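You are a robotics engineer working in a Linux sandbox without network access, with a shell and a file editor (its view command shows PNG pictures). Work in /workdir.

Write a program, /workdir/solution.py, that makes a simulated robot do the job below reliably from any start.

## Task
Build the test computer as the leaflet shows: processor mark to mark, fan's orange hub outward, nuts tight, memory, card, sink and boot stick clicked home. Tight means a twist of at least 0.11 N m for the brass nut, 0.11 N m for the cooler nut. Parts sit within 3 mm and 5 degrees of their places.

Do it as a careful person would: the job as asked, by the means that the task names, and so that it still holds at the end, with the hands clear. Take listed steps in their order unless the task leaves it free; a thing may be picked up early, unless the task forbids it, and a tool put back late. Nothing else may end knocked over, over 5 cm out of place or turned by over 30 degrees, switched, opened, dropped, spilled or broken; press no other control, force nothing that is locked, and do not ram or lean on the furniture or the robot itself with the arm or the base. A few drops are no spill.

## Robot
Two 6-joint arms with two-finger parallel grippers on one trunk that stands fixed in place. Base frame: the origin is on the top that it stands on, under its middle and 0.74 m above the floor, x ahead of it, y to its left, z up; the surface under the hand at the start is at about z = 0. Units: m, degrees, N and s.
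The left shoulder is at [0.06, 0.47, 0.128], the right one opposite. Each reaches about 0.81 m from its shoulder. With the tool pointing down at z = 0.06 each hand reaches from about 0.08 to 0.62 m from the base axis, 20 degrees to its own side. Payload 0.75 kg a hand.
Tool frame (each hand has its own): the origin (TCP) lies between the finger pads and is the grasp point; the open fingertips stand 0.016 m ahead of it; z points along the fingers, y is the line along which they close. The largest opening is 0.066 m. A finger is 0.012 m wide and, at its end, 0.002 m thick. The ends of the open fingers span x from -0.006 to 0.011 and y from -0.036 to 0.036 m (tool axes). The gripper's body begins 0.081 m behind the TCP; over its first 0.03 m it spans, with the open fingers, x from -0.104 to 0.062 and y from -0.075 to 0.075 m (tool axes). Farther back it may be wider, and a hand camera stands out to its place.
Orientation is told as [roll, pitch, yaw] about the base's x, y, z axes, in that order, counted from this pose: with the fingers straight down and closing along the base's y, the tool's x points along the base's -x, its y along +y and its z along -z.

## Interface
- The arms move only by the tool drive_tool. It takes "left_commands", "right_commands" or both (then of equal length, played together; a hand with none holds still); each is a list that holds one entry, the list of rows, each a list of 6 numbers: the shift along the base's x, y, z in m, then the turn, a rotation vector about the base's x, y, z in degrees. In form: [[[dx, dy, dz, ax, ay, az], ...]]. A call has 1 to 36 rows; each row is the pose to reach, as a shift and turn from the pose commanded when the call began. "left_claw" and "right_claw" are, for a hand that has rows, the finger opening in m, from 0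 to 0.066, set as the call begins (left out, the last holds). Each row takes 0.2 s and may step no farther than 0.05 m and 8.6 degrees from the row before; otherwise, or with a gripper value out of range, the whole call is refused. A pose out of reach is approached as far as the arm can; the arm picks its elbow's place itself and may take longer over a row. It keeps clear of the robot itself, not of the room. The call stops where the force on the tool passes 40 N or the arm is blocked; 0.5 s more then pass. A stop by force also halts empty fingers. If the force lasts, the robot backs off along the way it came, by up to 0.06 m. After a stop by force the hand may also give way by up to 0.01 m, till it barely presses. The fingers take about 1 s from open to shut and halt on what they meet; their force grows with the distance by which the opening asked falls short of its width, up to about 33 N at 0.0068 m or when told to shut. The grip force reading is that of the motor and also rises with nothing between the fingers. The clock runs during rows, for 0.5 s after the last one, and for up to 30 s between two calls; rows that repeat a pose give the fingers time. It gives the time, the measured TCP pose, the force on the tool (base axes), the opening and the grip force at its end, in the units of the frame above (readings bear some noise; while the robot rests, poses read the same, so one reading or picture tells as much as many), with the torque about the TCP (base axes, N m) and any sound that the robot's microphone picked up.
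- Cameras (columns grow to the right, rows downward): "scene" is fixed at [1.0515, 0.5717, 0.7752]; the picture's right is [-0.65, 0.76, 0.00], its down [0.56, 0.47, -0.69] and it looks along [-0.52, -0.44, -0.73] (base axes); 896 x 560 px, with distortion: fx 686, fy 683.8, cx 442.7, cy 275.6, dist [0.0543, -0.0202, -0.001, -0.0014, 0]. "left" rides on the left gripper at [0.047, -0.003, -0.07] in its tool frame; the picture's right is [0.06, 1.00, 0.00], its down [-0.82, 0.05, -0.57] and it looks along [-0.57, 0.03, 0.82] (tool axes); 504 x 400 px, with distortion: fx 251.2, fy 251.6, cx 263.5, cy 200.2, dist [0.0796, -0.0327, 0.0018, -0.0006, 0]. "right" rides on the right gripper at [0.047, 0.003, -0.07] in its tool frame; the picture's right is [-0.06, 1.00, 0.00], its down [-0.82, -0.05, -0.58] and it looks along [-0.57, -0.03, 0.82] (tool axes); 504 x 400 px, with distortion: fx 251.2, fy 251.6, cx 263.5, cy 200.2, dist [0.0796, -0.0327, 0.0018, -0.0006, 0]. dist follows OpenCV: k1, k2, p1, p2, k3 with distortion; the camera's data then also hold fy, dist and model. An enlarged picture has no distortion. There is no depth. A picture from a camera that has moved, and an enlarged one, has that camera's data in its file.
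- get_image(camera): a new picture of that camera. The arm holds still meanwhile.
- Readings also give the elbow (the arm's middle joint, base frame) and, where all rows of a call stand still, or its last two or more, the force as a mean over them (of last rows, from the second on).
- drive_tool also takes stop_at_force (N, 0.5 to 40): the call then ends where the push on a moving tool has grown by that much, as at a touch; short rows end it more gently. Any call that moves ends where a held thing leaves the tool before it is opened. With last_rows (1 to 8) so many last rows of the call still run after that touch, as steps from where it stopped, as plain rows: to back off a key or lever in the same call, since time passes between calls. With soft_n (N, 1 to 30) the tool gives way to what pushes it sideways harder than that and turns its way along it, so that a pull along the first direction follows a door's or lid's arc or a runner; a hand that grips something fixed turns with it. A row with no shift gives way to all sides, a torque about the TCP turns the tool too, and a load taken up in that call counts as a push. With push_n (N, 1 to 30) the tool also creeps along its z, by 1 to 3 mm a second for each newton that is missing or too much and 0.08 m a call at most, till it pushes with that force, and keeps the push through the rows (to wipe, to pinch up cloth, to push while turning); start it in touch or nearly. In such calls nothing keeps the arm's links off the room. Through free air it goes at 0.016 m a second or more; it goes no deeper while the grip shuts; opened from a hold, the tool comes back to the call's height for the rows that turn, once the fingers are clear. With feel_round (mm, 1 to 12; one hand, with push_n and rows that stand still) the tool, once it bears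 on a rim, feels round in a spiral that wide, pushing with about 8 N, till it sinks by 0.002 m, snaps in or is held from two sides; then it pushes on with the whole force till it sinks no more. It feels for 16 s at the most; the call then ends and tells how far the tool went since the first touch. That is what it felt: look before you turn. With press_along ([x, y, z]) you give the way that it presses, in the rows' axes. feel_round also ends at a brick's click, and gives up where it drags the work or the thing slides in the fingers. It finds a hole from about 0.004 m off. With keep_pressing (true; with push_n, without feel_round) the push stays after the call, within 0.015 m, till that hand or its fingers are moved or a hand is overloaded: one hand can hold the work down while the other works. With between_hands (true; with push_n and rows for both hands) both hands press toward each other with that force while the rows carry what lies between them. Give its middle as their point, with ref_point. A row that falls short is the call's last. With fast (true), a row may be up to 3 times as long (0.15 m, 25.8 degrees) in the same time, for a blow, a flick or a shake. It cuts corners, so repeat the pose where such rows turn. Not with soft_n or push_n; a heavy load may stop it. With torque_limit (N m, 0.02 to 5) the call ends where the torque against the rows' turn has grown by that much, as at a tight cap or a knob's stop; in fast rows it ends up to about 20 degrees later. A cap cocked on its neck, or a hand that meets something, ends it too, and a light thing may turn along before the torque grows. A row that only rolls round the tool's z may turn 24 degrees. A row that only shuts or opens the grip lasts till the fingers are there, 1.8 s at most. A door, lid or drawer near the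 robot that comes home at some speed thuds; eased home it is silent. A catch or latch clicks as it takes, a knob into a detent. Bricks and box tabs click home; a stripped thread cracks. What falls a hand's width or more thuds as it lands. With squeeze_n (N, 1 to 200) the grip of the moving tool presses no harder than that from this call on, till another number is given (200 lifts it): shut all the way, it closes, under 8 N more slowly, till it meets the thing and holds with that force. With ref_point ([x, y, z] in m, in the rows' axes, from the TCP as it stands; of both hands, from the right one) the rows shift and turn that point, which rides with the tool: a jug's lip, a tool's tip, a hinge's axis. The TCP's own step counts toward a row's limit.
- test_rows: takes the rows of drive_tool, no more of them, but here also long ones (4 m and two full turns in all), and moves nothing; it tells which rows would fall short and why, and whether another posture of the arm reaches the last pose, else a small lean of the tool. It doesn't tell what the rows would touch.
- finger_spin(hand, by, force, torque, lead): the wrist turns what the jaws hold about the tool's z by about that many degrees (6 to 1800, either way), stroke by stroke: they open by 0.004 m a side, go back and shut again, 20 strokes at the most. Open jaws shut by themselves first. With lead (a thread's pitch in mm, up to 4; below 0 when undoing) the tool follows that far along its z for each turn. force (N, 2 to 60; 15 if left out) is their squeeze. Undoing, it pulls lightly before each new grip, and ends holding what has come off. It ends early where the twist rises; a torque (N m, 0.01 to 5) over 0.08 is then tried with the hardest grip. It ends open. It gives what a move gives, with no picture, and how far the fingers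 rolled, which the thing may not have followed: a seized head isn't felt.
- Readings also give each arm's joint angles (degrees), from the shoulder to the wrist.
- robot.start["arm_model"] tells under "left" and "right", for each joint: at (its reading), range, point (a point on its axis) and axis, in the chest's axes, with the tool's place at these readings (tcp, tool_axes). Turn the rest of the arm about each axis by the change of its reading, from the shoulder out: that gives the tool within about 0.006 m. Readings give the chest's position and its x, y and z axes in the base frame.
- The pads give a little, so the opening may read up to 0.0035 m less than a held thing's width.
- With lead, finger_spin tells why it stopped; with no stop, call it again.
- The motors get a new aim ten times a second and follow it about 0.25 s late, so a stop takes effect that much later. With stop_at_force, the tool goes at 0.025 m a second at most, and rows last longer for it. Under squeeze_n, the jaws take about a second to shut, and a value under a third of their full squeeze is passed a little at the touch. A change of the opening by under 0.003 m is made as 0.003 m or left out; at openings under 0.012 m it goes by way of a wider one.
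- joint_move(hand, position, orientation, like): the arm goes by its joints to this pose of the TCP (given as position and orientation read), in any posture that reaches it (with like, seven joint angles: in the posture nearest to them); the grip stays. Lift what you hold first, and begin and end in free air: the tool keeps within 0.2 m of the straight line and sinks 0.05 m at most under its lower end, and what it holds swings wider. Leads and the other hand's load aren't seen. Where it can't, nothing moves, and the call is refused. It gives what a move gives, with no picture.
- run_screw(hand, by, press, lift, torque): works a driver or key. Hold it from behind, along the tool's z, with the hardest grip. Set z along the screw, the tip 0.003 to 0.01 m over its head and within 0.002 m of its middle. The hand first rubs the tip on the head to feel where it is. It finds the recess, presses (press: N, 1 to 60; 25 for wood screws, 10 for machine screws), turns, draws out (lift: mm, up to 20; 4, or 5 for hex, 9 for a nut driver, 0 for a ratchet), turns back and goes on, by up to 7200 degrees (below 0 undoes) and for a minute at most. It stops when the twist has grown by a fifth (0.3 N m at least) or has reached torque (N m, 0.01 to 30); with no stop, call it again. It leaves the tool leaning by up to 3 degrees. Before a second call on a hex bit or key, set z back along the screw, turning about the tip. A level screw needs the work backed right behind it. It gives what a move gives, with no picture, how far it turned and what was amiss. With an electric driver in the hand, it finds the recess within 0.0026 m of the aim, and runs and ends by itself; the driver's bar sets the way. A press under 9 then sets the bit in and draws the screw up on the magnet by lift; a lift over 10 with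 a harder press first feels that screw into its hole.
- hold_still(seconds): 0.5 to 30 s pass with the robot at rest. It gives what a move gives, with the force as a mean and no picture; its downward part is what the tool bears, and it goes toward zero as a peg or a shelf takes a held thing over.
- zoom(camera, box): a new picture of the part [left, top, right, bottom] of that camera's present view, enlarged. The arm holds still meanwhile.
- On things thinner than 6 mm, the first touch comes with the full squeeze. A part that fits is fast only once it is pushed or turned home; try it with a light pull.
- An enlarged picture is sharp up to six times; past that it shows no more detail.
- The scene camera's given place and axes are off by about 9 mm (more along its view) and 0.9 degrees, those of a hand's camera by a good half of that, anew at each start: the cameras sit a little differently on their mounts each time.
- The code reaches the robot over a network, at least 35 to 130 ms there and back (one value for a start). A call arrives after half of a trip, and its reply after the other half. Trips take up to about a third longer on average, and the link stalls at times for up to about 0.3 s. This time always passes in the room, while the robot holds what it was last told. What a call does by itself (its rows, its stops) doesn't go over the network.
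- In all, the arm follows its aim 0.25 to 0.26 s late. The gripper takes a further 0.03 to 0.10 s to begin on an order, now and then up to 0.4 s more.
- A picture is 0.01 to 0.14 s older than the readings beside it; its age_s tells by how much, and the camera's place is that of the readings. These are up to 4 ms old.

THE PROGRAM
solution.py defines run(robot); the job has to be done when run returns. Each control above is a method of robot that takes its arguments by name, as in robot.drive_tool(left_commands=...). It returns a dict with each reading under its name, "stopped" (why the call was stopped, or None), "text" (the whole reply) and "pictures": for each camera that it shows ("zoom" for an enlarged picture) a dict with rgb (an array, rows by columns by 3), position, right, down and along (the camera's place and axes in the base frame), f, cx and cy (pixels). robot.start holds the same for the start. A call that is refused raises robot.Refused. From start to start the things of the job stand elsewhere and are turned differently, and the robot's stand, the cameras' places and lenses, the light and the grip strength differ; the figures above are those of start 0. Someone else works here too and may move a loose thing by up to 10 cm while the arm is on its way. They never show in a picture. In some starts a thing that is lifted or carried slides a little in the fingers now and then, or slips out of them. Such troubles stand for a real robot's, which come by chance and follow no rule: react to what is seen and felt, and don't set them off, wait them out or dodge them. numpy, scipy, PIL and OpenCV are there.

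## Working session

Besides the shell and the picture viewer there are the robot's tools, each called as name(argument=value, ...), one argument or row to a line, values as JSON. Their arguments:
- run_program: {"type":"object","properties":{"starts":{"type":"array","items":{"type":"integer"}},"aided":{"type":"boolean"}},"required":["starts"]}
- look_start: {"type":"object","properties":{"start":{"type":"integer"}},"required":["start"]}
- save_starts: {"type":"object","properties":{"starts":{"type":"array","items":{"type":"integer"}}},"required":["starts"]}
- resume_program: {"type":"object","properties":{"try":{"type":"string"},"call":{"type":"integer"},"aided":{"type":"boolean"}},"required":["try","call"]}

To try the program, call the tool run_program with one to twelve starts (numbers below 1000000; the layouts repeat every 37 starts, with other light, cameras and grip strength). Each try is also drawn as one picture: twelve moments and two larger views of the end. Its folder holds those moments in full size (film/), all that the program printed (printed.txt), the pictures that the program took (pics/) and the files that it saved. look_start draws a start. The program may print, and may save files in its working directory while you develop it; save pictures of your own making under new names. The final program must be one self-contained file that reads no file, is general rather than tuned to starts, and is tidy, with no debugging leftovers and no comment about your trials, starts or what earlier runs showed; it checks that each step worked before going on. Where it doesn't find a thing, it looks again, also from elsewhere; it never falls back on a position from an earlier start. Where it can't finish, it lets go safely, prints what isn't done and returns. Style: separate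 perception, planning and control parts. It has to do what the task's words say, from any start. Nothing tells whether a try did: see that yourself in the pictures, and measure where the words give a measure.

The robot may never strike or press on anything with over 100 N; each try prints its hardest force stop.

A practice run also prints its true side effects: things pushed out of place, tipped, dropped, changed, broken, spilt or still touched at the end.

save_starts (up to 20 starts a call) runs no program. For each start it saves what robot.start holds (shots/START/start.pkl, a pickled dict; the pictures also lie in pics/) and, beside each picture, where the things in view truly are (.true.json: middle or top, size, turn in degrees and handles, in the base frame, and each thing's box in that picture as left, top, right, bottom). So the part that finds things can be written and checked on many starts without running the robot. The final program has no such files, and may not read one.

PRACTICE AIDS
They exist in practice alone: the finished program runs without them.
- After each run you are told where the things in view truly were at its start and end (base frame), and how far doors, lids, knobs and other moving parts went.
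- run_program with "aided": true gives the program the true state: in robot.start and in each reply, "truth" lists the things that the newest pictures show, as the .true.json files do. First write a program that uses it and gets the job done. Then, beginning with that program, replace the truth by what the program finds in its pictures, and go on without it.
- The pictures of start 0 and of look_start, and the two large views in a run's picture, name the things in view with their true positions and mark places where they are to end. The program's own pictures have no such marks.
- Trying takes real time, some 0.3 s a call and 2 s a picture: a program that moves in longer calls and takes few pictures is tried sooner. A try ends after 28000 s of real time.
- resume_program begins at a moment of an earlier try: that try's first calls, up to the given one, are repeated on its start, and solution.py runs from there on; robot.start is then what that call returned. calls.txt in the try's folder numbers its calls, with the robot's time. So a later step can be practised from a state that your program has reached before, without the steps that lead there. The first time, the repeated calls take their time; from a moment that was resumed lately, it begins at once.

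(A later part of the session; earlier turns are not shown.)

```bash
cd /workdir; cat src/a_geometry.py src/b_models.py src/b_parts.py
```

```text
from dataclasses import dataclass, field
from functools import cached_property
from itertools import product

import cv2
import numpy as np
from scipy.spatial import ConvexHull
from scipy.spatial.transform import Rotation

# ======================================================================================
# Geometry
# ======================================================================================

MM = 0.001
DEG = np.pi / 180
X, Y, Z = np.eye(3)
DOWN = np.diag([-1.0, 1.0, -1.0])


def rot(vector):
    return cv2.Rodrigues(np.asarray(vector, float))[0]


def rotvec(matrix):
    return Rotation.from_matrix(matrix[:3, :3]).as_rotvec()


def pose(rotation=None, position=(0, 0, 0)):
    result = np.eye(4)
    if rotation is not None:
        result[:3, :3] = rotation
    result[:3, 3] = position
    return result


def at(x=0.0, y=0.0, z=0.0, yaw=0.0):
    """A pose given in millimetres and degrees."""
    return pose(rot(Z * yaw * DEG), np.array([x, y, z]) * MM)


def shift(vector):
    return pose(None, vector)


def turn_about(vector, centre):
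    rotation = rot(vector)
    return pose(rotation, centre - rotation @ centre)


def inverse(matrix):
    return pose(matrix[:3, :3].T, -matrix[:3, :3].T @ matrix[:3, 3])


def carry(matrix, points):
    return np.asarray(points) @ matrix[:3, :3].T + matrix[:3, 3]


def unit(vectors):
    return vectors / (np.linalg.norm(vectors, axis=-1, keepdims=True) + 1e-12)


def yaw_of(matrix):
    return np.arctan2(matrix[1, 0], matrix[0, 0])


def wrap(angle):
    return (angle + np.pi) % (2 * np.pi) - np.pi


def difference(start, end):
    """Shift and rotation vector that lead from one pose to another."""
    return end[:3, 3] - start[:3, 3], rotvec(end[:3, :3] @ start[:3, :3].T)


def between(start, end, share):
    move, turn = difference(start, end)
    return pose(rot(turn * share) @ start[:3, :3], start[:3, 3] + move * share)


def ranges(counts):
    """For counts [2, 3]: the owners [0, 0, 1, 1, 1] and the ranks [0, 1, 0, 1, 2]."""
    owner = np.repeat(np.arange(len(counts)), counts)
    return owner, np.arange(len(owner)) - (np.cumsum(counts) - counts)[owner]


@dataclass
class Solid:
    """A convex piece of a thing: its corners in millimetres and its colour."""
    corners: np.ndarray
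    colour: tuple
    exact: bool = True


def box(xs, ys, zs, colour, exact=True):
    return Solid(np.array([[x, y, z] for x in xs for y in ys for z in zs], float), colour, exact)


def bevelled(xs, ys, zs, colour, bevel):
    corners = box(xs, ys, zs, colour).corners
    inward = -np.sign(corners - corners.mean(axis=0)) * bevel
    return Solid(np.concatenate([corners + inward * (1 - axis) for axis in (X, Y, Z)]), colour)


def rod(centre, radius, span, colour, axis=2, sides=20, exact=True):
    """A cylinder along one axis; centre holds the two other coordinates in cyclic order."""
    angles = (np.arange(sides) + 0.5) * 2 * np.pi / sides
    corners = np.array([[centre[0] + radius * np.cos(a), centre[1] + radius * np.sin(a), end]
                        for end in span for a in angles])
    return Solid(np.roll(corners, axis + 1, axis=1), colour, exact)


def walls(xs, ys, zs, thickness, colour):
    """Four walls inside the given outline."""
    (x0, x1), (y0, y1), t = xs, ys, thickness
    return [box((x0, x0 + t), ys, zs, colour), box((x1 - t, x1), ys, zs, colour),
            box(xs, (y0, y0 + t), zs, colour), box(xs, (y1 - t, y1), zs, colour)]


def about(middle, half):
    return middle - half, middle + half


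class Shape:
    """A rigid thing as a union of convex solids, with their planes and edges in metres."""

    def __init__(self, solids):
        planes, counts, ends, normals, owners, bounds = [], [], [], [], [], []
        for index, solid in enumerate(solids):
            corners = solid.corners * MM
            hull = ConvexHull(corners)
            alike = np.abs(hull.equations[:, None] - hull.equations[None]).max(axis=2) < 1e-6
            face = alike.argmax(axis=1)
            planes.append(hull.equations[np.unique(face)])
            counts.append(len(planes[-1]))
            bounds.append(box(*zip(corners.min(axis=0), corners.max(axis=0)), None).corners)
            if not solid.exact:
                continue
            facet, corner = np.nonzero(face[:, None] < face[hull.neighbors])
            pairs = hull.simplices[facet[:, None], (corner[:, None] + [1, 2]) % 3]
            ends.append(corners[pairs])
            normals.append(hull.equations[np.c_[facet, hull.neighbors[facet, corner]], :3])
            owners.append(np.full(len(pairs), index))
        self.solids = solids
        self.planes = np.concatenate(planes)
        self.plane_count = np.array(counts)
        self.first_plane = np.cumsum(counts) - self.plane_count
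        self.bounds = np.array(bounds)
        self.colours = np.array([solid.colour for solid in solids], float)
        self.edge_ends = np.concatenate(ends) if ends else np.zeros((0, 2, 3))
        self.edge_normals = np.concatenate(normals) if ends else np.zeros((0, 2, 3))
        self.edge_owner = np.concatenate(owners) if ends else np.zeros(0, int)
        self.low = self.bounds.min(axis=(0, 1))
        self.high = self.bounds.max(axis=(0, 1))
        self.corners = box(*zip(self.low, self.high), None).corners

    @cached_property
    def skin(self):
        """Points all over the surface, closer together on small solids."""
        points = []
        for solid in self.solids:
            spacing = np.clip(np.ptp(solid.corners, axis=0).max() / 14, 3, 12)
            found = []
            for triangle in solid.corners[ConvexHull(solid.corners).simplices]:
                count = int(np.ptp(triangle, axis=0).max() / spacing * 1.5) + 1
                shares = np.array([(a, b, count - a - b) for a in range(count + 1) for b in range(count + 1 - a)])
                found.append(shares / count @ triangle)
            found = np.concatenate(found)
            points += [solid.corners, found[np.unique(np.round(found / spacing), axis=0, return_index=True)[1]]]
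        return np.concatenate(points) * MM


def gap(points, bodies, reach):
    """About the least distance from points to bodies, a list of (shape, pose): at most reach, negative inside."""
    low, high = points.min(axis=0), points.max(axis=0)
    for shape, place in bodies:
        corners = carry(place, shape.corners)
        if (corners.min(axis=0) > high + reach).any() or (corners.max(axis=0) < low - reach).any():
            continue
        margin = max(reach, 0)
        local = (points - place[:3, 3]) @ place[:3, :3]
        local = local[((local > shape.low - margin) & (local < shape.high + margin)).all(axis=1)]
        if not len(local):
            continue
        close = (shape.bounds[:, 0] < local.max(axis=0) + margin) & (shape.bounds[:, -1] > local.min(axis=0) - margin)
        close = close.all(axis=1)
        if close.any():
            planes, counts = shape.planes[np.repeat(close, shape.plane_count)], shape.plane_count[close]
            outside = planes[:, :3] @ local.T + planes[:, 3:]
            reach = min(reach, np.maximum.reduceat(outside, np.cumsum(counts) - counts).min())
    return reach
# ======================================================================================
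# Models of the kit and of the hand (millimetres; x ahead, y left, z up as they stand in the trays)
# ======================================================================================

BLUE, DARK_BLUE, TEAL, GREEN = (50, 125, 190), (65, 100, 160), (40, 150, 150), (60, 125, 85)
WHITE, PALE, STEEL, ALLOY = (225, 225, 225), (205, 205, 203), (185, 185, 185), (170, 172, 177)
GREY, SLATE, BLACK, HOLE = (150, 150, 152), (105, 105, 108), (50, 50, 52), (14, 14, 14)
RED, YELLOW, BRASS, COPPER = (190, 45, 55), (220, 200, 75), (190, 155, 65), (180, 110, 55)
CREAM, BROWN, ORANGE, MAT = (210, 203, 182), (80, 50, 42), (200, 108, 55), (145, 178, 158)


def patch(points, z, colour, exact=True):
    """A flat mark on a level surface."""
    return Solid(np.array([[x, y, level] for x, y in points for level in (z - 0.05, z + 0.03)], float), colour, exact)


def spot(x, y, radius, z, colour, stretch=1.0):
    angles = np.arange(16) * np.pi / 8
    return patch(np.c_[x + stretch * radius * np.cos(angles), y + radius * np.sin(angles)], z, colour)


def stud(x, y, foot, top):
    rings = [rod((x, y), radius, span, STEEL, sides=12).corners
             for radius, span in ((1.9, (foot, top - 1.7)), (1.0, (top - 1, top - 0.3)))]
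    return Solid(np.concatenate(rings), STEEL)


def pocket(centre, half, span, wall, chamfer, colour, floor=HOLE):
    """An open box whose mouth is chamfered."""
    (x, y), (half_x, half_y), (foot, top) = centre, half, span
    profile = [(0, foot), (0, top), (wall - chamfer, top), (wall, top - 1.3 * chamfer), (wall, foot)]
    solids = [box(about(x, half_x - wall / 2), about(y, half_y - wall / 2), (foot, foot + 0.3), floor, False)]
    for side in (1, -1):
        for corners in ([[x + side * (half_x - d), y + end * half_y, z] for d, z in profile for end in (1, -1)],
                        [[x + end * half_x, y + side * (half_y - d), z] for d, z in profile for end in (1, -1)]):
            solids.append(Solid(np.array(corners), colour))
    return solids


def brackets(centre, half, legs, wall, top, colour):
    """Four corner pieces round a rectangle."""
    (x, y), (half_x, half_y) = centre, half
    return [box((x + a * half_x, x + a * (half_x - along_x)), (y + b * half_y, y + b * (half_y - along_y)),
                (0, top), colour)
            for a in (1, -1) for b in (1, -1) for along_x, along_y in ((wall, legs[1]), (legs[0], wall))]


TRAY_X, TRAY_Y, TRAY_FLOOR, TRAY_RIM = (-147.6, 175.3), (195.1, 445.1), 4.0, 11.0
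BOARD_STUDS = ((-80, -142), (82, 58))
POST = (-66, 89)
BAYS = ((55, 115), (55, 145))
COOLER_STUDS = ((20, 52), (20, -52))
MEMORY_SLOTS = tuple((21, -104.2 + 9 * index) for index in range(4))


def trays():
    solids = [box((-420, 225), (-590, 590), (-20, 0), MAT, False)]
    for side in (1, -1):
        ys = sorted(side * np.array(TRAY_Y))
        solids += [box(TRAY_X, ys, (0, TRAY_FLOOR), GREY)] + walls(TRAY_X, ys, (TRAY_FLOOR, TRAY_RIM), 2.8, GREY)
    holders = [((-90, 235), (44, 16), 14, 3), ((-90, 375), (20.8, 20.8), 9.5, 2.5), ((90, 348), (4.6, 8.5), 14, 2),
               ((10, 300), (38.5, 8.3), 25, 2.8), ((10, 340), (38.5, 8.3), 25, 2.8), ((147, 412), (3.6, 12.1), 11.3, 1.8),
               ((45, 380), (70, 6.7), 18, 2.8), ((45, 418), (70, 6.7), 18, 2.8)]
    for centre, half, top, wall in holders:
        solids += pocket(centre, half, (TRAY_FLOOR, top), wall, 0.9, SLATE, SLATE)
    solids += [box(about(7 + x, 2.2), about(240, 28.2), (TRAY_FLOOR, 12), SLATE) for x in (-11.3, 11.3)]
    solids += [box(about(83, 11), about(235, 11), (TRAY_FLOOR, 12), SLATE, False),
               box((-117, -109), about(-340, 48), (TRAY_FLOOR, 11), SLATE, False),
               box((-93, -85), about(-337, 70), (TRAY_FLOOR, 16), SLATE, False)]
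    return Shape(solids)


def leaflet():
    face = [[x + back, y, z] for x, z in ((-150, 0), (-270, 285)) for y in (-213, 213) for back in (0, -3)]
    return Shape([Solid(np.array(face, float), WHITE, False)])


def frame():
    solids = [bevelled((-105, 105), (-165, 165), (4, 12), ALLOY, 1.5),
              box(about(POST[0], 5.8), about(POST[1], 5.8), (12, 138), ALLOY), stud(*POST, 138, 147)]
    solids += [rod(centre, 4.5, (12, 24), BRASS, sides=6)
               for centre in BOARD_STUDS + ((-80, -22), (-80, 58), (20, -137), (20, -42), (82, -142))]
    solids += [stud(*centre, 24, 33) for centre in BOARD_STUDS]
    for centre in BAYS:
        solids += pocket(centre, (39, 8.9), (12, 47), 3.5, 1.7, (68, 66, 65), (68, 66, 65))
    return Shape(solids)


def board():
    solids = [box((-95.4, 95.8), (-114.8, 114.8), (-1.6, 0), DARK_BLUE), box((-92, 94), (-90, 90), (-0.1, 0.01), BLUE),
              spot(-80, -100, 2.4, 0, HOLE), spot(82, 100, 2.4, 0, HOLE),
              patch([(43.8, -40.2), (60.2, -40.2), (60.2, -23.9)], 0, YELLOW),
              box((-58, -48), (-64.2, -30.2), (0, 8.3), WHITE), box((-34.5, 45), (90, 113.6), (0, 31), (160, 160, 160)),
              box(about(20, 19), about(0, 19), (0, 2.7), (80, 80, 82)), box(about(20, 16), about(0, 16), (0, 2.75), BRASS),
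              box(about(79, 10), about(45, 15), (0, 1.15), (90, 90, 92))]
    solids += [spot(x, y, 2.85, 0.02, BLACK, 1.4) for x, y in ((-81.3, -82.9), (-81.3, 82.9), (84.2, 82.9))]
    solids += [box(about(-28, 4), about(11 * index, 4), (0, 4.4), (70, 70, 72)) for index in range(-3, 4)]
    solids += [rod((12 + 11 * index, 82), 3.2, (0, 7.8), STEEL, sides=12) for index in range(-3, 4)]
    solids += brackets((20, 0), (22.25, 22.25), (11.3, 11.3), 3, 4.7, BLACK)
    solids += brackets((79, 45), (14.4, 20.4), (6.5, 12.5), 2.2, 5, WHITE)
    solids += pocket((-80, 20), (3.85, 47.7), (0, 9.3), 2.9, 1.2, WHITE)
    solids += pocket((83, -45.5), (4.3, 8.3), (0, 11.3), 1.8, 0.9, (150, 155, 170), (30, 40, 120))
    solids += pocket((83, -5), (4.1, 12.5), (0, 10.1), 2.2, 0.9, BLACK)
    for centre in COOLER_STUDS:
        solids += [rod(centre, 4.45, (0, 15), BLACK), stud(*centre, 15, 25.3)]
    for index, centre in enumerate(MEMORY_SLOTS):
        solids += pocket(centre, (69.5, 3.6), (0, 7.2), 2.65, 1.1, BLACK if index % 2 else WHITE)
        solids += [box(about(centre[0] + end, 1.8), about(centre[1], 2.9), (0, 11), WHITE) for end in (-71.2, 71.2)]
    return Shape(solids)


def nut(colour):
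    return Shape([rod((0, 0), 7.87, (2.9, 12.9), colour, sides=24), rod((0, 0), 4.5, (0, 2.9), colour, exact=False),
                  spot(0, 0, 2.1, 12.9, tuple(0.35 * np.array(colour)))])


def coin():
    return Shape([rod((0, 10), 10, (-1.6, 1.6), STEEL, axis=0, sides=32)])


def sink():
    fins = [box((-12, 12), about(y, 0.68), (2, 17), BRASS) for y in np.linspace(-17.35, 17.35, 10)]
    return Shape(fins + [box((-12, 12), (-18, 18), (0, 2), BRASS)])


def processor():
    return Shape([box(about(0, 18.8), about(0, 18.8), (0, 1.25), GREEN),
                  box(about(0, 16.45), about(0, 16.45), (1.25, 3.5), GREEN),
                  box(about(0, 16.45), about(0, 16.45), (3.5, 4.65), PALE),
                  patch([(15.9, -15.9), (3, -15.9), (15.9, -3)], 4.65, YELLOW)])


def contact_frame():
    return Shape(walls(about(0, 28), about(0, 28), (0, 6.5), 5.45, RED))


def cooler():
    solids = [box((-40, 40), (-20, 20), (30, 105.5), (120, 120, 120)), box((-40, 40), (-20, 20), (105.5, 106.1), PALE),
              box(about(0, 17.8), about(0, 17.8), (0, 8), COPPER), box((-20, 20), (-14, 14), (8, 30), COPPER, False),
              box((-9.1, 9.1), (-61, 61), (8, 11), PALE)]
    for side in (1, -1):
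        solids += [rod((22.1 * side, y), 3, (106.1, 107.4), COPPER, sides=12) for y in (9, -9)]
        solids += [spot(0, 52 * side, 2.7, 11, BLACK),
                   box((41 * side, 43.5 * side), (-48.5, -20), (24, 72), BLACK),
                   box((33 * side, 43.5 * side), (-48.5, -46), (24, 72), BLACK),
                   box((32 * side, 43.5 * side), (-48.5, -20), (24, 27), BLACK)]
    return Shape(solids)


def fan():
    solids = [box((-40, 40), (8.4 * side, 12.5 * side), (0, 80), CREAM) for side in (1, -1)]
    return Shape(solids + [rod((40, 0), 40, (-8.4, 8.4), CREAM, 1, 24, False),
                           rod((40, 0), 37, (-12.53, 12.53), BROWN, 1, 32),
                           rod((40, 0), 10, (-12.56, 0), ORANGE, 1, 12, False),
                           rod((40, 0), 13, (0, 12.56), CREAM, 1, 12, False)])


def memory():
    return Shape([bevelled((-63.1, 63.1), (-3.3, 3.3), (9, 40), RED, 0.95), box((-66.5, 66.5), (-0.8, 0.8), (0, 31), BLACK),
                  box((44, 60.2), (-3.5, 3.5), (9, 40.2), WHITE)])


def card():
    solids = [box((0.9, 30), (-80, 90.2), (12.2, 105.1), WHITE), box((-0.8, 0.8), (-80.2, 91.5), (8, 105.3), BLACK),
              box((-0.8, 0.8), (-44.5, 44.5), (0, 8), BRASS, False), box((-2, 29), (96.2, 97.2), (4.9, 112), GREY),
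              box((3.1, 24.7), (97.2, 122), (110.4, 112), STEEL), spot(14, 111, 2.9, 112, SLATE)]
    for y in (-37.1, 46.9):
        solids += [rod((y, 58.9), 38.3, (29.9, 30.02), BLACK, 0, 32), rod((y, 58.9), 10, (29.9, 30.05), TEAL, 0, 12, False)]
    return Shape(solids)


def boot_stick():
    return Shape([bevelled((-4.55, 4.55), (-9, 9), (11.5, 45.4), YELLOW, 1.5),
                  box((-2.25, 2.25), (-6, 6), (0, 11.5), STEEL, False)])


def drive():
    labels = [box((-28, 28), about(4.85 * side, 0.03), (38.7, 89), PALE) for side in (1, -1)]
    return Shape([bevelled((-35.1, 35.1), (-4.85, 4.85), (0, 100), TEAL, 0.6)] + labels)


def blade(side):
    """The slim end of a finger in the tool's axes, with the hand shut."""
    corners = [[-1.3, 0, 15.3], [8.4, 0, 15.3], [-1.3, 1.9, 15.3], [8.4, 1.9, 15.3],
               [-14.3, 3.5, -20], [15.4, 3.5, -20], [-14.3, 17.4, -20], [15.4, 17.4, -20]]
    return Shape([Solid(np.array(corners) * [1, side, 1], BLACK, False)])


def knuckle(side):
    sections = ((15.4, -20, (3.5, 17.4)), (19.1, -39, (5.4, 28)), (22, -46, (6, 34)), (22, -62, (7, 36)), (18, -81, (7, 30)),
                (-14.3, -20, (3.5, 17.4)), (-21.2, -39, (5.4, 26)), (-27, -55, (7, 33)), (-22, -81, (7, 30)))
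    corners = np.array([[x, side * y, z] for x, z, ys in sections for y in ys])
    return Shape([Solid(corners[part], BLACK, False) for part in (corners[:, 2] > -40, corners[:, 2] < -38)])


FINGER_EDGES = np.array([[[8.44, 1.83, 15.2], [18.35, 24.06, -35]], [[-27.06, 7.03, -55], [-1.32, -0.11, 15.2]],
                         [[-1.32, -0.11, 15.2], [8.44, -0.11, 15.2]]]) * MM
BLADES = {side: blade(side) for side in (1, -1)}
KNUCKLES = {side: knuckle(side) for side in (1, -1)}
PALM = Shape([box((-25, 25), (-75, 75), (-112, -81), BLACK, False), box((-25, 25), (-24, 24), (-205, -112), BLACK, False),
              box((-106, -58), (-22, 22), (-130, -88), BLACK, False), box((-60, -25), (-12, 12), (-135, -95), BLACK, False)])
LENS = Shape([box((36, 63), (-14, 14), (-96, -68), BLACK, False)])
LINKS = (Shape([box((-25, 25), (-45, 45), (-30, 310), BLACK, False), box((-25, 85), (-45, 45), (270, 325), BLACK, False)]),
         Shape([box((-22, 22), (-32, 32), (-25, 320), BLACK, False)]))
PAD = np.array([3.3, 0, 11.3]) * MM
WIDEST = 0.066
# ======================================================================================
# The kinds of part: how each may be gripped, how it may lie, and what it takes to seat it
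# ======================================================================================


@dataclass
class Pinch:
    """Two opposite faces: their normal, distance, and the spots between them for the pads, best first (mm)."""
    axis: np.ndarray
    width: float
    spots: list
    sweep: float = 180


@dataclass
class Grasps:
    """Tool poses in a part's frame, with the width gripped and a cost for each."""
    tools: np.ndarray
    widths: np.ndarray
    costs: np.ndarray


@dataclass(eq=False)
class Kind:
    shape: Shape
    pinches: list
    depth: float = 0.0
    alike: list = field(default_factory=lambda: [at()])
    rests: list = field(default_factory=lambda: [at()])
    push: float = 0.0
    let_go: float = 0.0

    @cached_property
    def middle(self):
        return (self.shape.low + self.shape.high) / 2

    @cached_property
    def size(self):
        return np.linalg.norm(self.shape.high - self.shape.low) / 2

    @cached_property
    def grasps(self):
        found = {}
        for pinch in self.pinches:
            inward = -Z if abs(pinch.axis[2]) < 0.5 else X
            angles = [angle for angle in np.arange(-180, 180, 7.5) if abs(angle) <= pinch.sweep]
            for (*spot, cost), angle, side in product(pinch.spots, angles, (1, -1)):
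                along, across = rot(pinch.axis * angle * DEG) @ inward, side * pinch.axis
                axes = np.c_[np.cross(across, along), across, along]
                tool = pose(axes, np.array(spot) * MM - axes @ PAD)
                for turn in self.alike:
                    found.setdefault(fingerprint(turn @ tool), (turn @ tool, pinch.width * MM, cost))
        return Grasps(*map(np.array, zip(*found.values())))


def fingerprint(matrix):
    return np.round(matrix[:3] * [99.7, 99.7, 99.7, 1997]).astype(int).tobytes()


def turns(count, axis=Z, centre=(0, 0, 0)):
    return [turn_about(axis * 2 * np.pi * index / count, np.array(centre) * MM) for index in range(count)]


def heights(x, y, levels, cost=0.0):
    """Spots above one another, each a little worse than the one before."""
    return [(x, y, level, cost + 0.4 * rank) for rank, level in enumerate(levels)]


def nut_kind(colour):
    return Kind(nut(colour), [Pinch(Y, 15.7, heights(0, 0, (8, 9.5)), 60)], alike=turns(24))


BOARD = Kind(board(), [Pinch(Y, 44.5, heights(3.4, 0, (4.8, 5.6, 6.4)), 45),
                       Pinch(X, 44.5, heights(20, 16.6, (4.8, 5.6, 6.4), 1), 45)], depth=9)
BRASS_NUT, COOLER_NUT = nut_kind(BRASS), nut_kind(BLACK)
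COIN = Kind(coin(), [Pinch(X, 3.2, heights(0, 0, (15, 17, 19)), 0), Pinch(Y, 20, [(0, 0, 10, 2)])], depth=8,
            alike=turns(24, X, (0, 0, 10)))
SINK = Kind(sink(), [Pinch(X, 24, heights(0, 0, (9, 12)), 60), Pinch(Y, 36, heights(0, 0, (9, 12)), 60)], depth=4,
            alike=turns(2), push=25)
PROCESSOR = Kind(processor(), [Pinch(axis, 37.6, heights(0, 0, (2.6, 3.4, 4.2)), 45) for axis in (X, Y)], depth=2)
CONTACT_FRAME = Kind(contact_frame(), [Pinch(X, 56, heights(0, 0, (5, 5.8, 6.6)), 45)], depth=4.7, alike=turns(4))
COOLER = Kind(cooler(), [Pinch(Y, 40, heights(0, 0, (92, 99)) + [(x, 0, 92, 3) for x in (-22, 22)], 100)], depth=10)
FAN = Kind(fan(), [Pinch(Y, 25, [(0, 0, 77, 0)] + [(x, 0, 74, 2) for x in (-30, 30)], 100)], depth=45, let_go=10)
MEMORY = Kind(memory(), [Pinch(Y, 6.6, [(x, 0, z, abs(x) / 15 + (z - 29) / 8)
                                        for x in (0, -15, 15, -30, 30, -50) for z in (29, 34)], 100)], depth=6, push=25)
CARD = Kind(card(), [Pinch(X, 30.8, [(14.6, y, 92, abs(y) / 15) for y in (0, -20, 20, -45, 45)], 100)], depth=8, push=25)
BOOT_STICK = Kind(boot_stick(), [Pinch(axis, width, heights(0, 0, (36, 41)) + [(0, 0, 22, 1)], 120)
                                 for axis, width in ((X, 9.1), (Y, 18))], depth=9, push=20)
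DRIVE = Kind(drive(), [Pinch(Y, 9.7, [(x, 0, 88, abs(x) / 15) for x in (0, -20, 20)], 100)], depth=33)
```

```bash
cd /workdir; cat src/c_vision.py src/d_kinematics.py
```

```text
# ======================================================================================
# Perception: pictures, drawings of the models, and fitting one to the other
# ======================================================================================

NEAR = 0.012


class View:
    """A picture without distortion and the camera that took it."""

    def __init__(self, picture, camera=None):
        self.f, self.centre = picture["f"], np.array([picture["cx"], picture["cy"]], float)
        self.rgb = np.asarray(picture["rgb"])
        if "dist" in picture:
            lens = np.array([[self.f, 0, self.centre[0]], [0, picture["fy"], self.centre[1]], [0, 0, 1]])
            self.f *= 1.04
            plain = np.array([[self.f, 0, self.centre[0]], [0, self.f, self.centre[1]], [0, 0, 1]])
            maps = cv2.initUndistortRectifyMap(lens, np.array(picture["dist"], float), None, plain,
                                               self.rgb.shape[1::-1], cv2.CV_32FC1)
            self.rgb = cv2.remap(self.rgb, *maps, cv2.INTER_CUBIC, borderMode=cv2.BORDER_REPLICATE)
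        self.size = np.array(self.rgb.shape[1::-1])
        self.camera, self.pose = camera, camera_pose(picture) if camera is None else camera.pose
        self._tones, self._gradients = {}, {}

    def project(self, points):
        local = carry(inverse(self.pose), points)
        depth = local[..., 2]
        return local[..., :2] / np.maximum(depth, 1e-4)[..., None] * self.f + self.centre, depth

    def slopes(self, pixels):
        return (pixels - self.centre) / self.f

    def rays(self, pixels):
        slopes = self.slopes(np.asarray(pixels, float))
        return np.concatenate([slopes, np.ones_like(slopes[..., :1])], axis=-1) @ self.pose[:3, :3].T

    def on_level(self, pixels, height):
        rays = self.rays(pixels)
        return self.pose[:3, 3] + rays * (height - self.pose[2, 3]) / rays[..., 2:]

    def inside(self, pixels, margin=0):
        return ((pixels >= margin) & (pixels <= self.size - 1 - margin)).all(axis=-1)

    def tones(self, blur):
        if blur not in self._tones:
            self._tones[blur] = cv2.GaussianBlur(tone(self.rgb), (0, 0), blur)
        return self._tones[blur]

    def gradients(self, blur):
        """The steps in tone across and down the picture, on the scale of the blur."""
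        if blur not in self._gradients:
            self._gradients[blur] = [cv2.Sobel(self.tones(blur), cv2.CV_32F, *order, scale=2.5 * blur / 8)
                                     for order in ((1, 0), (0, 1))]
        return self._gradients[blur]


def camera_pose(picture):
    left, _, right = np.linalg.svd(np.array([picture["right"], picture["down"], picture["along"]], float).T)
    return pose(left @ right, picture["position"])


def tone(rgb):
    """Colours on a scale on which a change of light is nearly a constant offset."""
    return np.log(np.asarray(rgb, np.float32) + 25)


def sample(image, pixels):
    pixels = pixels.astype(np.float32)
    return cv2.remap(image, pixels[..., 0], pixels[..., 1], cv2.INTER_LINEAR, borderMode=cv2.BORDER_REPLICATE)


@dataclass
class Hits:
    depth: np.ndarray
    body: np.ndarray
    normal: np.ndarray
    colour: np.ndarray

    def shaded(self):
        return self.colour * (0.72 + 0.28 * self.normal[:, 2:])


def cast(view, pixels, bodies):
    """What the rays through these pixels meet first among bodies, a list of (shape, pose)."""
    count = len(pixels)
    hits = Hits(np.full(count, np.inf), np.full(count, -1), np.zeros((count, 3)), np.zeros((count, 3)))
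    rays = view.rays(pixels)
    for index, (shape, place) in enumerate(bodies):
        corners, depth = view.project(carry(place, shape.bounds))
        low, high = corners.min(axis=1), corners.max(axis=1)
        ahead = depth.max(axis=1) > NEAR
        cut = depth.min(axis=1) < 1e-3
        low[cut], high[cut] = -1e6, 1e6
        solids = np.flatnonzero(ahead & (high >= 0).all(axis=1) & (low <= view.size).all(axis=1))
        if not len(solids):
            continue
        low, high = low[solids], high[solids]
        near = np.flatnonzero(((pixels >= low.min(axis=0)) & (pixels <= high.max(axis=0))).all(axis=1))
        u, v = pixels[near, :1], pixels[near, 1:]
        ray, solid = np.nonzero((u >= low[:, 0]) & (u <= high[:, 0]) & (v >= low[:, 1]) & (v <= high[:, 1]))
        if not len(ray):
            continue
        ray, solid = near[ray], solids[solid]
        counts = shape.plane_count[solid]
        pair, rank = ranges(counts)
        plane = shape.first_plane[solid][pair] + rank
        normals = shape.planes[:, :3] @ place[:3, :3].T
        outside = shape.planes[:, :3] @ carry(inverse(place), view.pose[:3, 3]) + shape.planes[:, 3]
        slope = np.einsum("ij,ij->i", normals[plane], rays[ray[pair]]) + 1e-12
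        reach = -outside[plane] / slope
        starts = np.cumsum(counts) - counts
        entering = np.where(slope < 0, reach, -np.inf)
        enter = np.maximum.reduceat(entering, starts)
        leave = np.minimum.reduceat(np.where(slope < 0, np.inf, reach), starts)
        face = np.maximum.reduceat(np.where(entering == enter[pair], plane, 0), starts)
        met = np.flatnonzero((enter < leave) & (enter > NEAR) & (enter < hits.depth[ray]))
        met = met[np.argsort(-enter[met], kind="stable")]
        hits.depth[ray[met]] = enter[met]
        hits.body[ray[met]] = index
        hits.normal[ray[met]] = normals[face[met]]
        hits.colour[ray[met]] = shape.colours[solid[met]]
    return hits


@dataclass
class Outline:
    """Points on the visible edges of some bodies, and the step in colour expected across each."""
    points: np.ndarray
    tangents: np.ndarray
    steps: np.ndarray


def image_normals(view, points, tangents):
    pixels, depth = view.project(points)
    along = unit(view.project(points + 1e-4 * tangents)[0] - pixels)
    return pixels, along[:, ::-1] * [1, -1], depth


def outline(view, bodies, others, spacing, gap=1.5, limit=900):
    """Edge points of bodies, about spacing pixels apart, that neither they nor others hide."""
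    eye = view.pose[:3, 3]
    found = []
    for index, (shape, place) in enumerate(bodies):
        ends = carry(place, shape.edge_ends)
        normals = shape.edge_normals @ place[:3, :3].T
        facing = np.einsum("ijk,ik->ij", normals, eye - ends[:, 0]) > 0
        sharp = (normals[:, 0] * normals[:, 1]).sum(axis=1) < 0.85
        pixels, depth = view.project(ends)
        wanted = np.where(sharp, facing.any(axis=1), facing[:, 0] != facing[:, 1]) & (depth.max(axis=1) > NEAR)
        wanted &= (depth.min(axis=1) < NEAR) | ((pixels.max(axis=1) > 0) & (pixels.min(axis=1) < view.size)).all(axis=1)
        span = ends[:, 1] - ends[:, 0]
        sight = unit(ends.mean(axis=1) - eye)
        length = np.linalg.norm(np.cross(span, sight), axis=1) * view.f / np.maximum(depth.mean(axis=1), 0.06)
        scatter = (np.arange(len(length)) * 0.618) % 1
        counts = np.where(wanted & (length > 0.5), np.floor(length / spacing + scatter), 0).astype(int)
        edge, rank = ranges(counts)
        points = ends[edge, 0] + span[edge] * ((rank + 0.5) / counts[edge])[:, None]
        found.append((points, unit(span[edge]), np.full(len(edge), index)))
    points, tangents, body = (np.concatenate(column) for column in zip(*found))
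    pixels, normals, depth = image_normals(view, points, tangents)
    keep = np.flatnonzero(view.inside(pixels, 4) & (depth > NEAR))
    if len(keep) > 2 * limit:
        keep = keep[np.linspace(0, len(keep) - 1, 2 * limit).astype(int)]
    count = len(keep)
    sides = np.concatenate([pixels[keep] - gap * normals[keep], pixels[keep] + gap * normals[keep]])
    hits = cast(view, sides, bodies + others)
    met = np.isfinite(hits.depth)
    spots = eye + view.rays(sides) * np.where(met, hits.depth, 0)[:, None]
    own = np.tile(points[keep], (2, 1))
    on_face = met & (np.abs(((spots - own) * hits.normal).sum(axis=1)) < 0.15 * MM)
    on_face &= (np.linalg.norm(spots - own, axis=1) < 12 * gap * np.tile(depth[keep], 2) / view.f)
    on_face &= hits.body == np.tile(body[keep], 2)
    hidden = ~on_face & (hits.depth < np.tile(depth[keep], 2) - 0.5 * MM - 4 * gap * np.tile(depth[keep], 2) / view.f)
    first, second = slice(0, count), slice(count, None)
    colours = tone(hits.shaded())
    steps = np.where((met[first] & met[second])[:, None], colours[second] - colours[first], 0)
    flat = ((hits.normal[first] * hits.normal[second]).sum(axis=1) > 0.9) & (np.abs(steps).max(axis=1) < 0.03)
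    flat &= np.abs(((spots[first] - spots[second]) * hits.normal[first]).sum(axis=1)) < 2 * MM
    good = (on_face[first] | on_face[second]) & ~hidden[first] & ~hidden[second] & ~flat
    return Outline(points[keep[good]], tangents[keep[good]], steps[good])


def edge_strength(changes, steps):
    """How well changes of tone (..., points, offsets, 3) suit the steps that the model expects."""
    size = np.linalg.norm(changes, axis=-1)
    expected = np.linalg.norm(steps, axis=-1)[:, None]
    agreement = np.einsum("...ijk,ik->...ij", changes, unit(steps)) / (size + 1e-6)
    certainty = np.clip((expected - 0.35) / 0.7, 0, 1)
    return size * (1 - certainty + certainty * np.clip(0.4 + agreement, 0, 1))


def nearby_edges(view, pixels, normals, steps, reach, blur):
    """Edges along each normal within reach: their offsets and strengths (zero where there is none)."""
    offsets = np.arange(-reach - 2, reach + 3) * max(1.0, blur * 0.75)
    line = pixels[:, None] + offsets[None, :, None] * normals[:, None]
    side = 1.5 * blur * normals[:, None, ::-1] * [1, -1]
    image = view.tones(blur)
    profile = sample(image, line) + sample(image, line + side) + sample(image, line - side)
    strength = edge_strength((profile[:, 2:] - profile[:, :-2]) / 3, steps)
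    before, middle, after = strength[:, :-2], strength[:, 1:-1], strength[:, 2:]
    peak = (middle > before) & (middle >= after)
    fraction = np.where(peak, 0.5 * (before - after) / np.minimum(before - 2 * middle + after, -1e-9), 0)
    return offsets[2:-2] + fraction * (offsets[1] - offsets[0]), np.where(peak, middle, 0)


def motion_rows(view, points, normals, centre):
    """Pixels that each point moves along its normal for a shift and a turn about centre."""
    pixels, depth = view.project(points)
    pull = np.c_[normals, -(normals * view.slopes(pixels)).sum(axis=1)] * (view.f / depth)[:, None]
    pull = pull @ view.pose[:3, :3].T
    return np.c_[pull, np.cross(points - centre, pull)]


def spread(shifts, turns):
    """Covariance of a pose from standard deviations in millimetres and degrees."""
    return np.diag(np.r_[np.broadcast_to(shifts, 3) * MM, np.broadcast_to(turns, 3) * DEG] ** 2) + 1e-14 * np.eye(6)


def motion(step, centre):
    return shift(step[:3]) @ turn_about(step[3:], centre)


def tracer(view, bodies, others):
    """A function that draws the outline of bodies after a change of their pose."""
    return lambda change, spacing, limit: outline(view, [(shape, change @ place) for shape, place in bodies],
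                                                  others, spacing, limit=limit)


def finger_tracer(view, tool, opening):
    """The same for the edges along which the dark fingers stand out in their own camera's picture."""
    shares = np.linspace(0.04, 0.96, 24)[:, None, None]
    ends = np.concatenate([FINGER_EDGES * [1, side, 1] + Y * side * opening / 2 for side in (1, -1)])
    inner = np.repeat([[0.002, side * (opening / 2 + 0.005), -0.005] for side in (1, -1)], len(FINGER_EDGES), axis=0)

    def trace(change, spacing, limit):
        place = change @ tool
        points = carry(place, ends[:, 0] + shares * (ends[:, 1] - ends[:, 0])).reshape(-1, 3)
        tangents = np.tile(unit(ends[:, 1] - ends[:, 0]) @ place[:3, :3].T, (len(shares), 1))
        pixels, normals, depth = image_normals(view, points, tangents)
        inward = ((view.project(carry(place, np.tile(inner, (len(shares), 1))))[0] - pixels) * normals).sum(axis=1)
        seen = view.inside(pixels, 6) & (depth > NEAR)
        return Outline(points[seen], tangents[seen], -np.sign(inward[seen, None]) * np.ones(3))
    return trace


@dataclass
class Fit:
    """A rigid correction about a centre, how sure it is, and how well the pictures bear it out."""
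    step: np.ndarray
    centre: np.ndarray
    information: np.ndarray
    support: float
    count: int
    surprise: float

    @property
    def change(self):
        return motion(self.step, self.centre)


def edge_scores(view, edges, steps, centre, blur):
    """For each trial step: the summed strength of the picture's edges under the moved outline."""
    turns = Rotation.from_rotvec(steps[:, 3:]).as_matrix()
    to_camera = view.pose[:3, :3].T
    origin = (centre + steps[:, :3] - view.pose[:3, 3]) @ to_camera.T
    local = (to_camera @ turns).astype(np.float32) @ (edges.points - centre).T.astype(np.float32)
    local += origin[:, :, None]
    scale = view.f / np.maximum(local[:, 2], NEAR)
    u, v = local[:, 0] * scale + np.float32(view.centre[0]), local[:, 1] * scale + np.float32(view.centre[1])
    normals = image_normals(view, edges.points, edges.tangents)[1].astype(np.float32)
    across, down = (cv2.remap(image, u.astype(np.float32), v.astype(np.float32), cv2.INTER_LINEAR)
                    for image in view.gradients(blur))
    changes = across * normals[:, :1] + down * normals[:, 1:]
    lengthwise = np.abs(across * normals[:, 1:] - down * normals[:, :1]).sum(axis=2).T
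    strength = np.maximum(edge_strength(changes.transpose(1, 0, 2), edges.steps.astype(np.float32)) - 0.3 * lengthwise, 0)
    return (strength / (strength + 0.25)).sum(axis=0)


def search(view, edges, centre, prior, random, tries=1200, keep=30):
    """The likeliest steps within the prior, found by narrowing a cloud of trial steps on ever sharper pictures."""
    if len(edges.points) < 6:
        return np.zeros((1, 6))
    rows = motion_rows(view, edges.points, image_normals(view, edges.points, edges.tangents)[1], centre)
    root = np.linalg.cholesky(prior)
    sizes, axes = np.linalg.eigh((rows @ root).T @ (rows @ root) / len(rows))
    pixels, basis = np.sqrt(np.maximum(sizes, 1e-9)), root @ axes
    if pixels.max() < 1.0:
        return np.zeros((1, 6))
    blur = max(1.0, np.round(np.prod(np.sort(np.maximum(pixels, 1))[-3:]) ** (1 / 3) / 3))
    cloud = random.normal(size=(2 * tries, 6)) * np.where(pixels > blur / 2, 1.15, 0.3)
    cloud[0] = 0
    for _ in range(12):
        scores = edge_scores(view, edges, cloud @ basis.T, centre, blur) / len(rows)
        best = cloud[np.argsort(-(scores - 0.002 * (cloud ** 2).sum(axis=1)))]
        best = distinct(best[:8 * keep], pixels, 0.8 * blur)[:keep]
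        if blur <= 1 and len(cloud) < tries:
            break
        jitter = np.minimum(0.6 * blur / pixels, 0.5)
        blur = max(1.0, np.floor(blur / 1.4))
        parents = best[(random.random(tries // 2) ** 2 * len(best)).astype(int)]
        cloud = np.concatenate([best, parents + random.normal(size=parents.shape) * jitter])
    return distinct(best, pixels, 4)[:3] @ basis.T


def distinct(ranked, scales, distance):
    """The ranked points without those that lie close to a better one."""
    close = np.linalg.norm((ranked[:, None] - ranked[None]) * scales, axis=2) < distance
    kept = []
    for index in range(len(ranked)):
        if not close[index, kept].any():
            kept.append(index)
    return ranked[kept]


def polish(view, trace, centre, prior, step, reaches=(4, 3, 3, 2, 2)):
    """Least squares of the distances between the model's edges and the picture's, under the prior."""
    firmness = np.linalg.inv(prior)
    for stage, reach in enumerate(reaches):
        if stage in (0, 2):
            drawn = motion(step, centre)
            edges = trace(drawn, 3, 450)
            if len(edges.points) < 6:
                return Fit(np.zeros(6), centre, np.zeros((6, 6)), 0.0, 0, 0.0)
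        change = motion(step, centre) @ inverse(drawn)
        points = carry(change, edges.points)
        pixels, normals, _ = image_normals(view, points, edges.tangents @ change[:3, :3].T)
        offsets, strength = nearby_edges(view, pixels, normals, edges.steps, int(reach) + 1, 0.8)
        strength = strength / (strength + 0.12) * (strength > 0.025)
        pick = np.arange(len(points)), (strength * np.exp(-2 * (offsets / reach) ** 2)).argmax(axis=1)
        miss = offsets[pick]
        weight = strength[pick] / (1 + (miss / (0.25 * reach)) ** 2) ** 2 / (0.4 * reach) ** 2
        rows = motion_rows(view, points, normals, centre + step[:3])
        information = rows.T @ (rows * weight[:, None])
        step = step + np.linalg.solve(information + firmness, rows.T @ (weight * miss) - firmness @ step)
    support = (np.minimum(strength[pick] / 0.4, 1) * np.exp(-0.5 * (miss / 0.8) ** 2)).mean()
    return Fit(step, centre, information, support, len(points), np.sqrt(step @ firmness @ step))


def best_fit(fits):
    most = max(found.count for found in fits) + 1
    return max(fits, key=lambda found: found.support * (found.count / most) ** 0.3 - 0.004 * found.surprise ** 2)


def fit(view, trace, centre, prior, effort=1):
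    """The rigid correction that makes a traced outline agree best with the view; more effort for wide priors."""
    random = np.random.default_rng(0)
    edges = trace(at(), 5, 260)
    steps = [step for _ in range(effort) for step in search(view, edges, centre, prior, random)]
    best = best_fit([polish(view, trace, centre, prior, step) for step in steps])
    if effort > 1:
        steps = search(view, trace(best.change, 5, 260), centre + best.step[:3], prior / 9, random)
        best = best_fit([best] + [polish(view, trace, centre, prior, best.step + step) for step in steps])
    return best
# ======================================================================================
# The arms: waist, shoulder, elbow, forearm roll, wrist pitch and wrist roll, seen from the shoulder
# ======================================================================================

SIDES = {"left": 1, "right": -1}
SHOULDER = np.array([0.06, 0.47, 0.128])
UPPER_ARM, FOREARM, WRIST = np.array([0.05955, 0, 0.3]), 0.3, 0.1997
FULL_STRETCH = 0.601
JOINT_LOW, JOINT_HIGH = np.radians([[-170, -98, 10, -170, 14, -170], [170, 66, 170, 170, 122, 170]])
LINK_WEIGHTS = 9.81 * np.array([0.8, 0.79, 0.32, 0.41, 0.7])


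@dataclass
class Posture:
    """The joints' axes and a point on each, and the poses of upper arm, forearm and tool."""
    axes: np.ndarray
    points: np.ndarray
    links: tuple

    @property
    def tool(self):
        return self.links[-1]

    def jacobian(self, centre):
        return np.c_[np.cross(self.axes, centre - self.points), self.axes].T

    def gravity(self):
        """The torque of the links' weight about each joint."""
        elbow, wrist, along = self.points[2], self.points[3], self.axes[5]
        centres = np.array([0.7 * elbow, 0.65 * elbow + 0.35 * wrist, 0.16 * elbow + 0.84 * wrist,
                            wrist + 0.047 * along, wrist + 0.11 * along])
        levers = np.cross(centres[None] - self.points[:, None], -Z)
        return (np.einsum("ijk,ik->ij", levers, self.axes) * LINK_WEIGHTS * np.triu(np.ones((6, 5)), -1)).sum(axis=1)


def posture(joints):
    upper = rot(Z * joints[0]) @ rot(Y * joints[1])
    fore = upper @ rot(Y * joints[2])
    rolled = fore @ rot(Z * joints[3])
    hand = rolled @ rot(Y * joints[4]) @ rot(Z * joints[5])
    elbow = upper @ UPPER_ARM
    wrist = elbow + FOREARM * fore[:, 2]
    return Posture(np.array([Z, upper[:, 1], upper[:, 1], fore[:, 2], rolled[:, 1], hand[:, 2]]),
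                   np.array([np.zeros(3), np.zeros(3), elbow, wrist, wrist, wrist]),
                   (pose(upper), pose(fore, elbow), pose(hand, wrist + WRIST * hand[:, 2])))


def solve(tools):
    """Joint angles for one or many tool poses, as near as the arm gets, and the wrist's distance from the shoulder."""
    wrist = tools[..., :3, 3] - WRIST * tools[..., :3, 2]
    stretch = np.linalg.norm(wrist, axis=-1)
    upper, offset = np.linalg.norm(UPPER_ARM), np.arctan2(UPPER_ARM[0], UPPER_ARM[2])
    bend = np.arccos((np.clip(stretch, 0.05, FULL_STRETCH) ** 2 - upper ** 2 - FOREARM ** 2) / (2 * upper * FOREARM))
    waist = np.arctan2(wrist[..., 1], wrist[..., 0])
    lean = np.arccos(wrist[..., 2] / stretch) - np.arctan2(FOREARM * np.sin(bend), upper + FOREARM * np.cos(bend))
    fore = Rotation.from_euler("ZY", np.c_[waist.ravel(), (lean + bend).ravel()]).inv().as_matrix()
    hand = fore.reshape(waist.shape + (3, 3)) @ tools[..., :3, :3]
    return np.stack([waist, lean - offset, bend + offset, np.arctan2(hand[..., 1, 2], hand[..., 0, 2]),
                     np.arccos(np.clip(hand[..., 2, 2], -1, 1)),
                     np.arctan2(hand[..., 2, 1], -hand[..., 2, 0])], axis=-1), stretch


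def read_tool(reply, name):
    """The tool's pose in the base frame as the robot reads it."""
    turn = Rotation.from_euler("xyz", reply[name + "_orientation"], degrees=True).as_matrix()
    return pose(turn @ DOWN, reply[name + "_position"])


def read_joints(reply, name):
    """The joint angles that agree best with the rounded readings of the joints and of the tool."""
    side = SIDES[name]
    joints = np.radians(np.delete(reply[name + "_joint angles"], 2)) * [-side, 1, 1, -side, 1, -side]
    now = posture(joints)
    move, turn = difference(now.tool, shift(-SHOULDER * [1, side, 1]) @ read_tool(reply, name))
    weights = np.r_[np.full(3, 0.07 * DEG / (0.04 * MM)), np.full(3, 2.0)]
    rows = np.r_[now.jacobian(now.tool[:3, 3]) * weights[:, None], np.eye(6)]
    return joints + np.linalg.lstsq(rows, np.r_[np.r_[move, turn] * weights, np.zeros(6)], rcond=None)[0]
```

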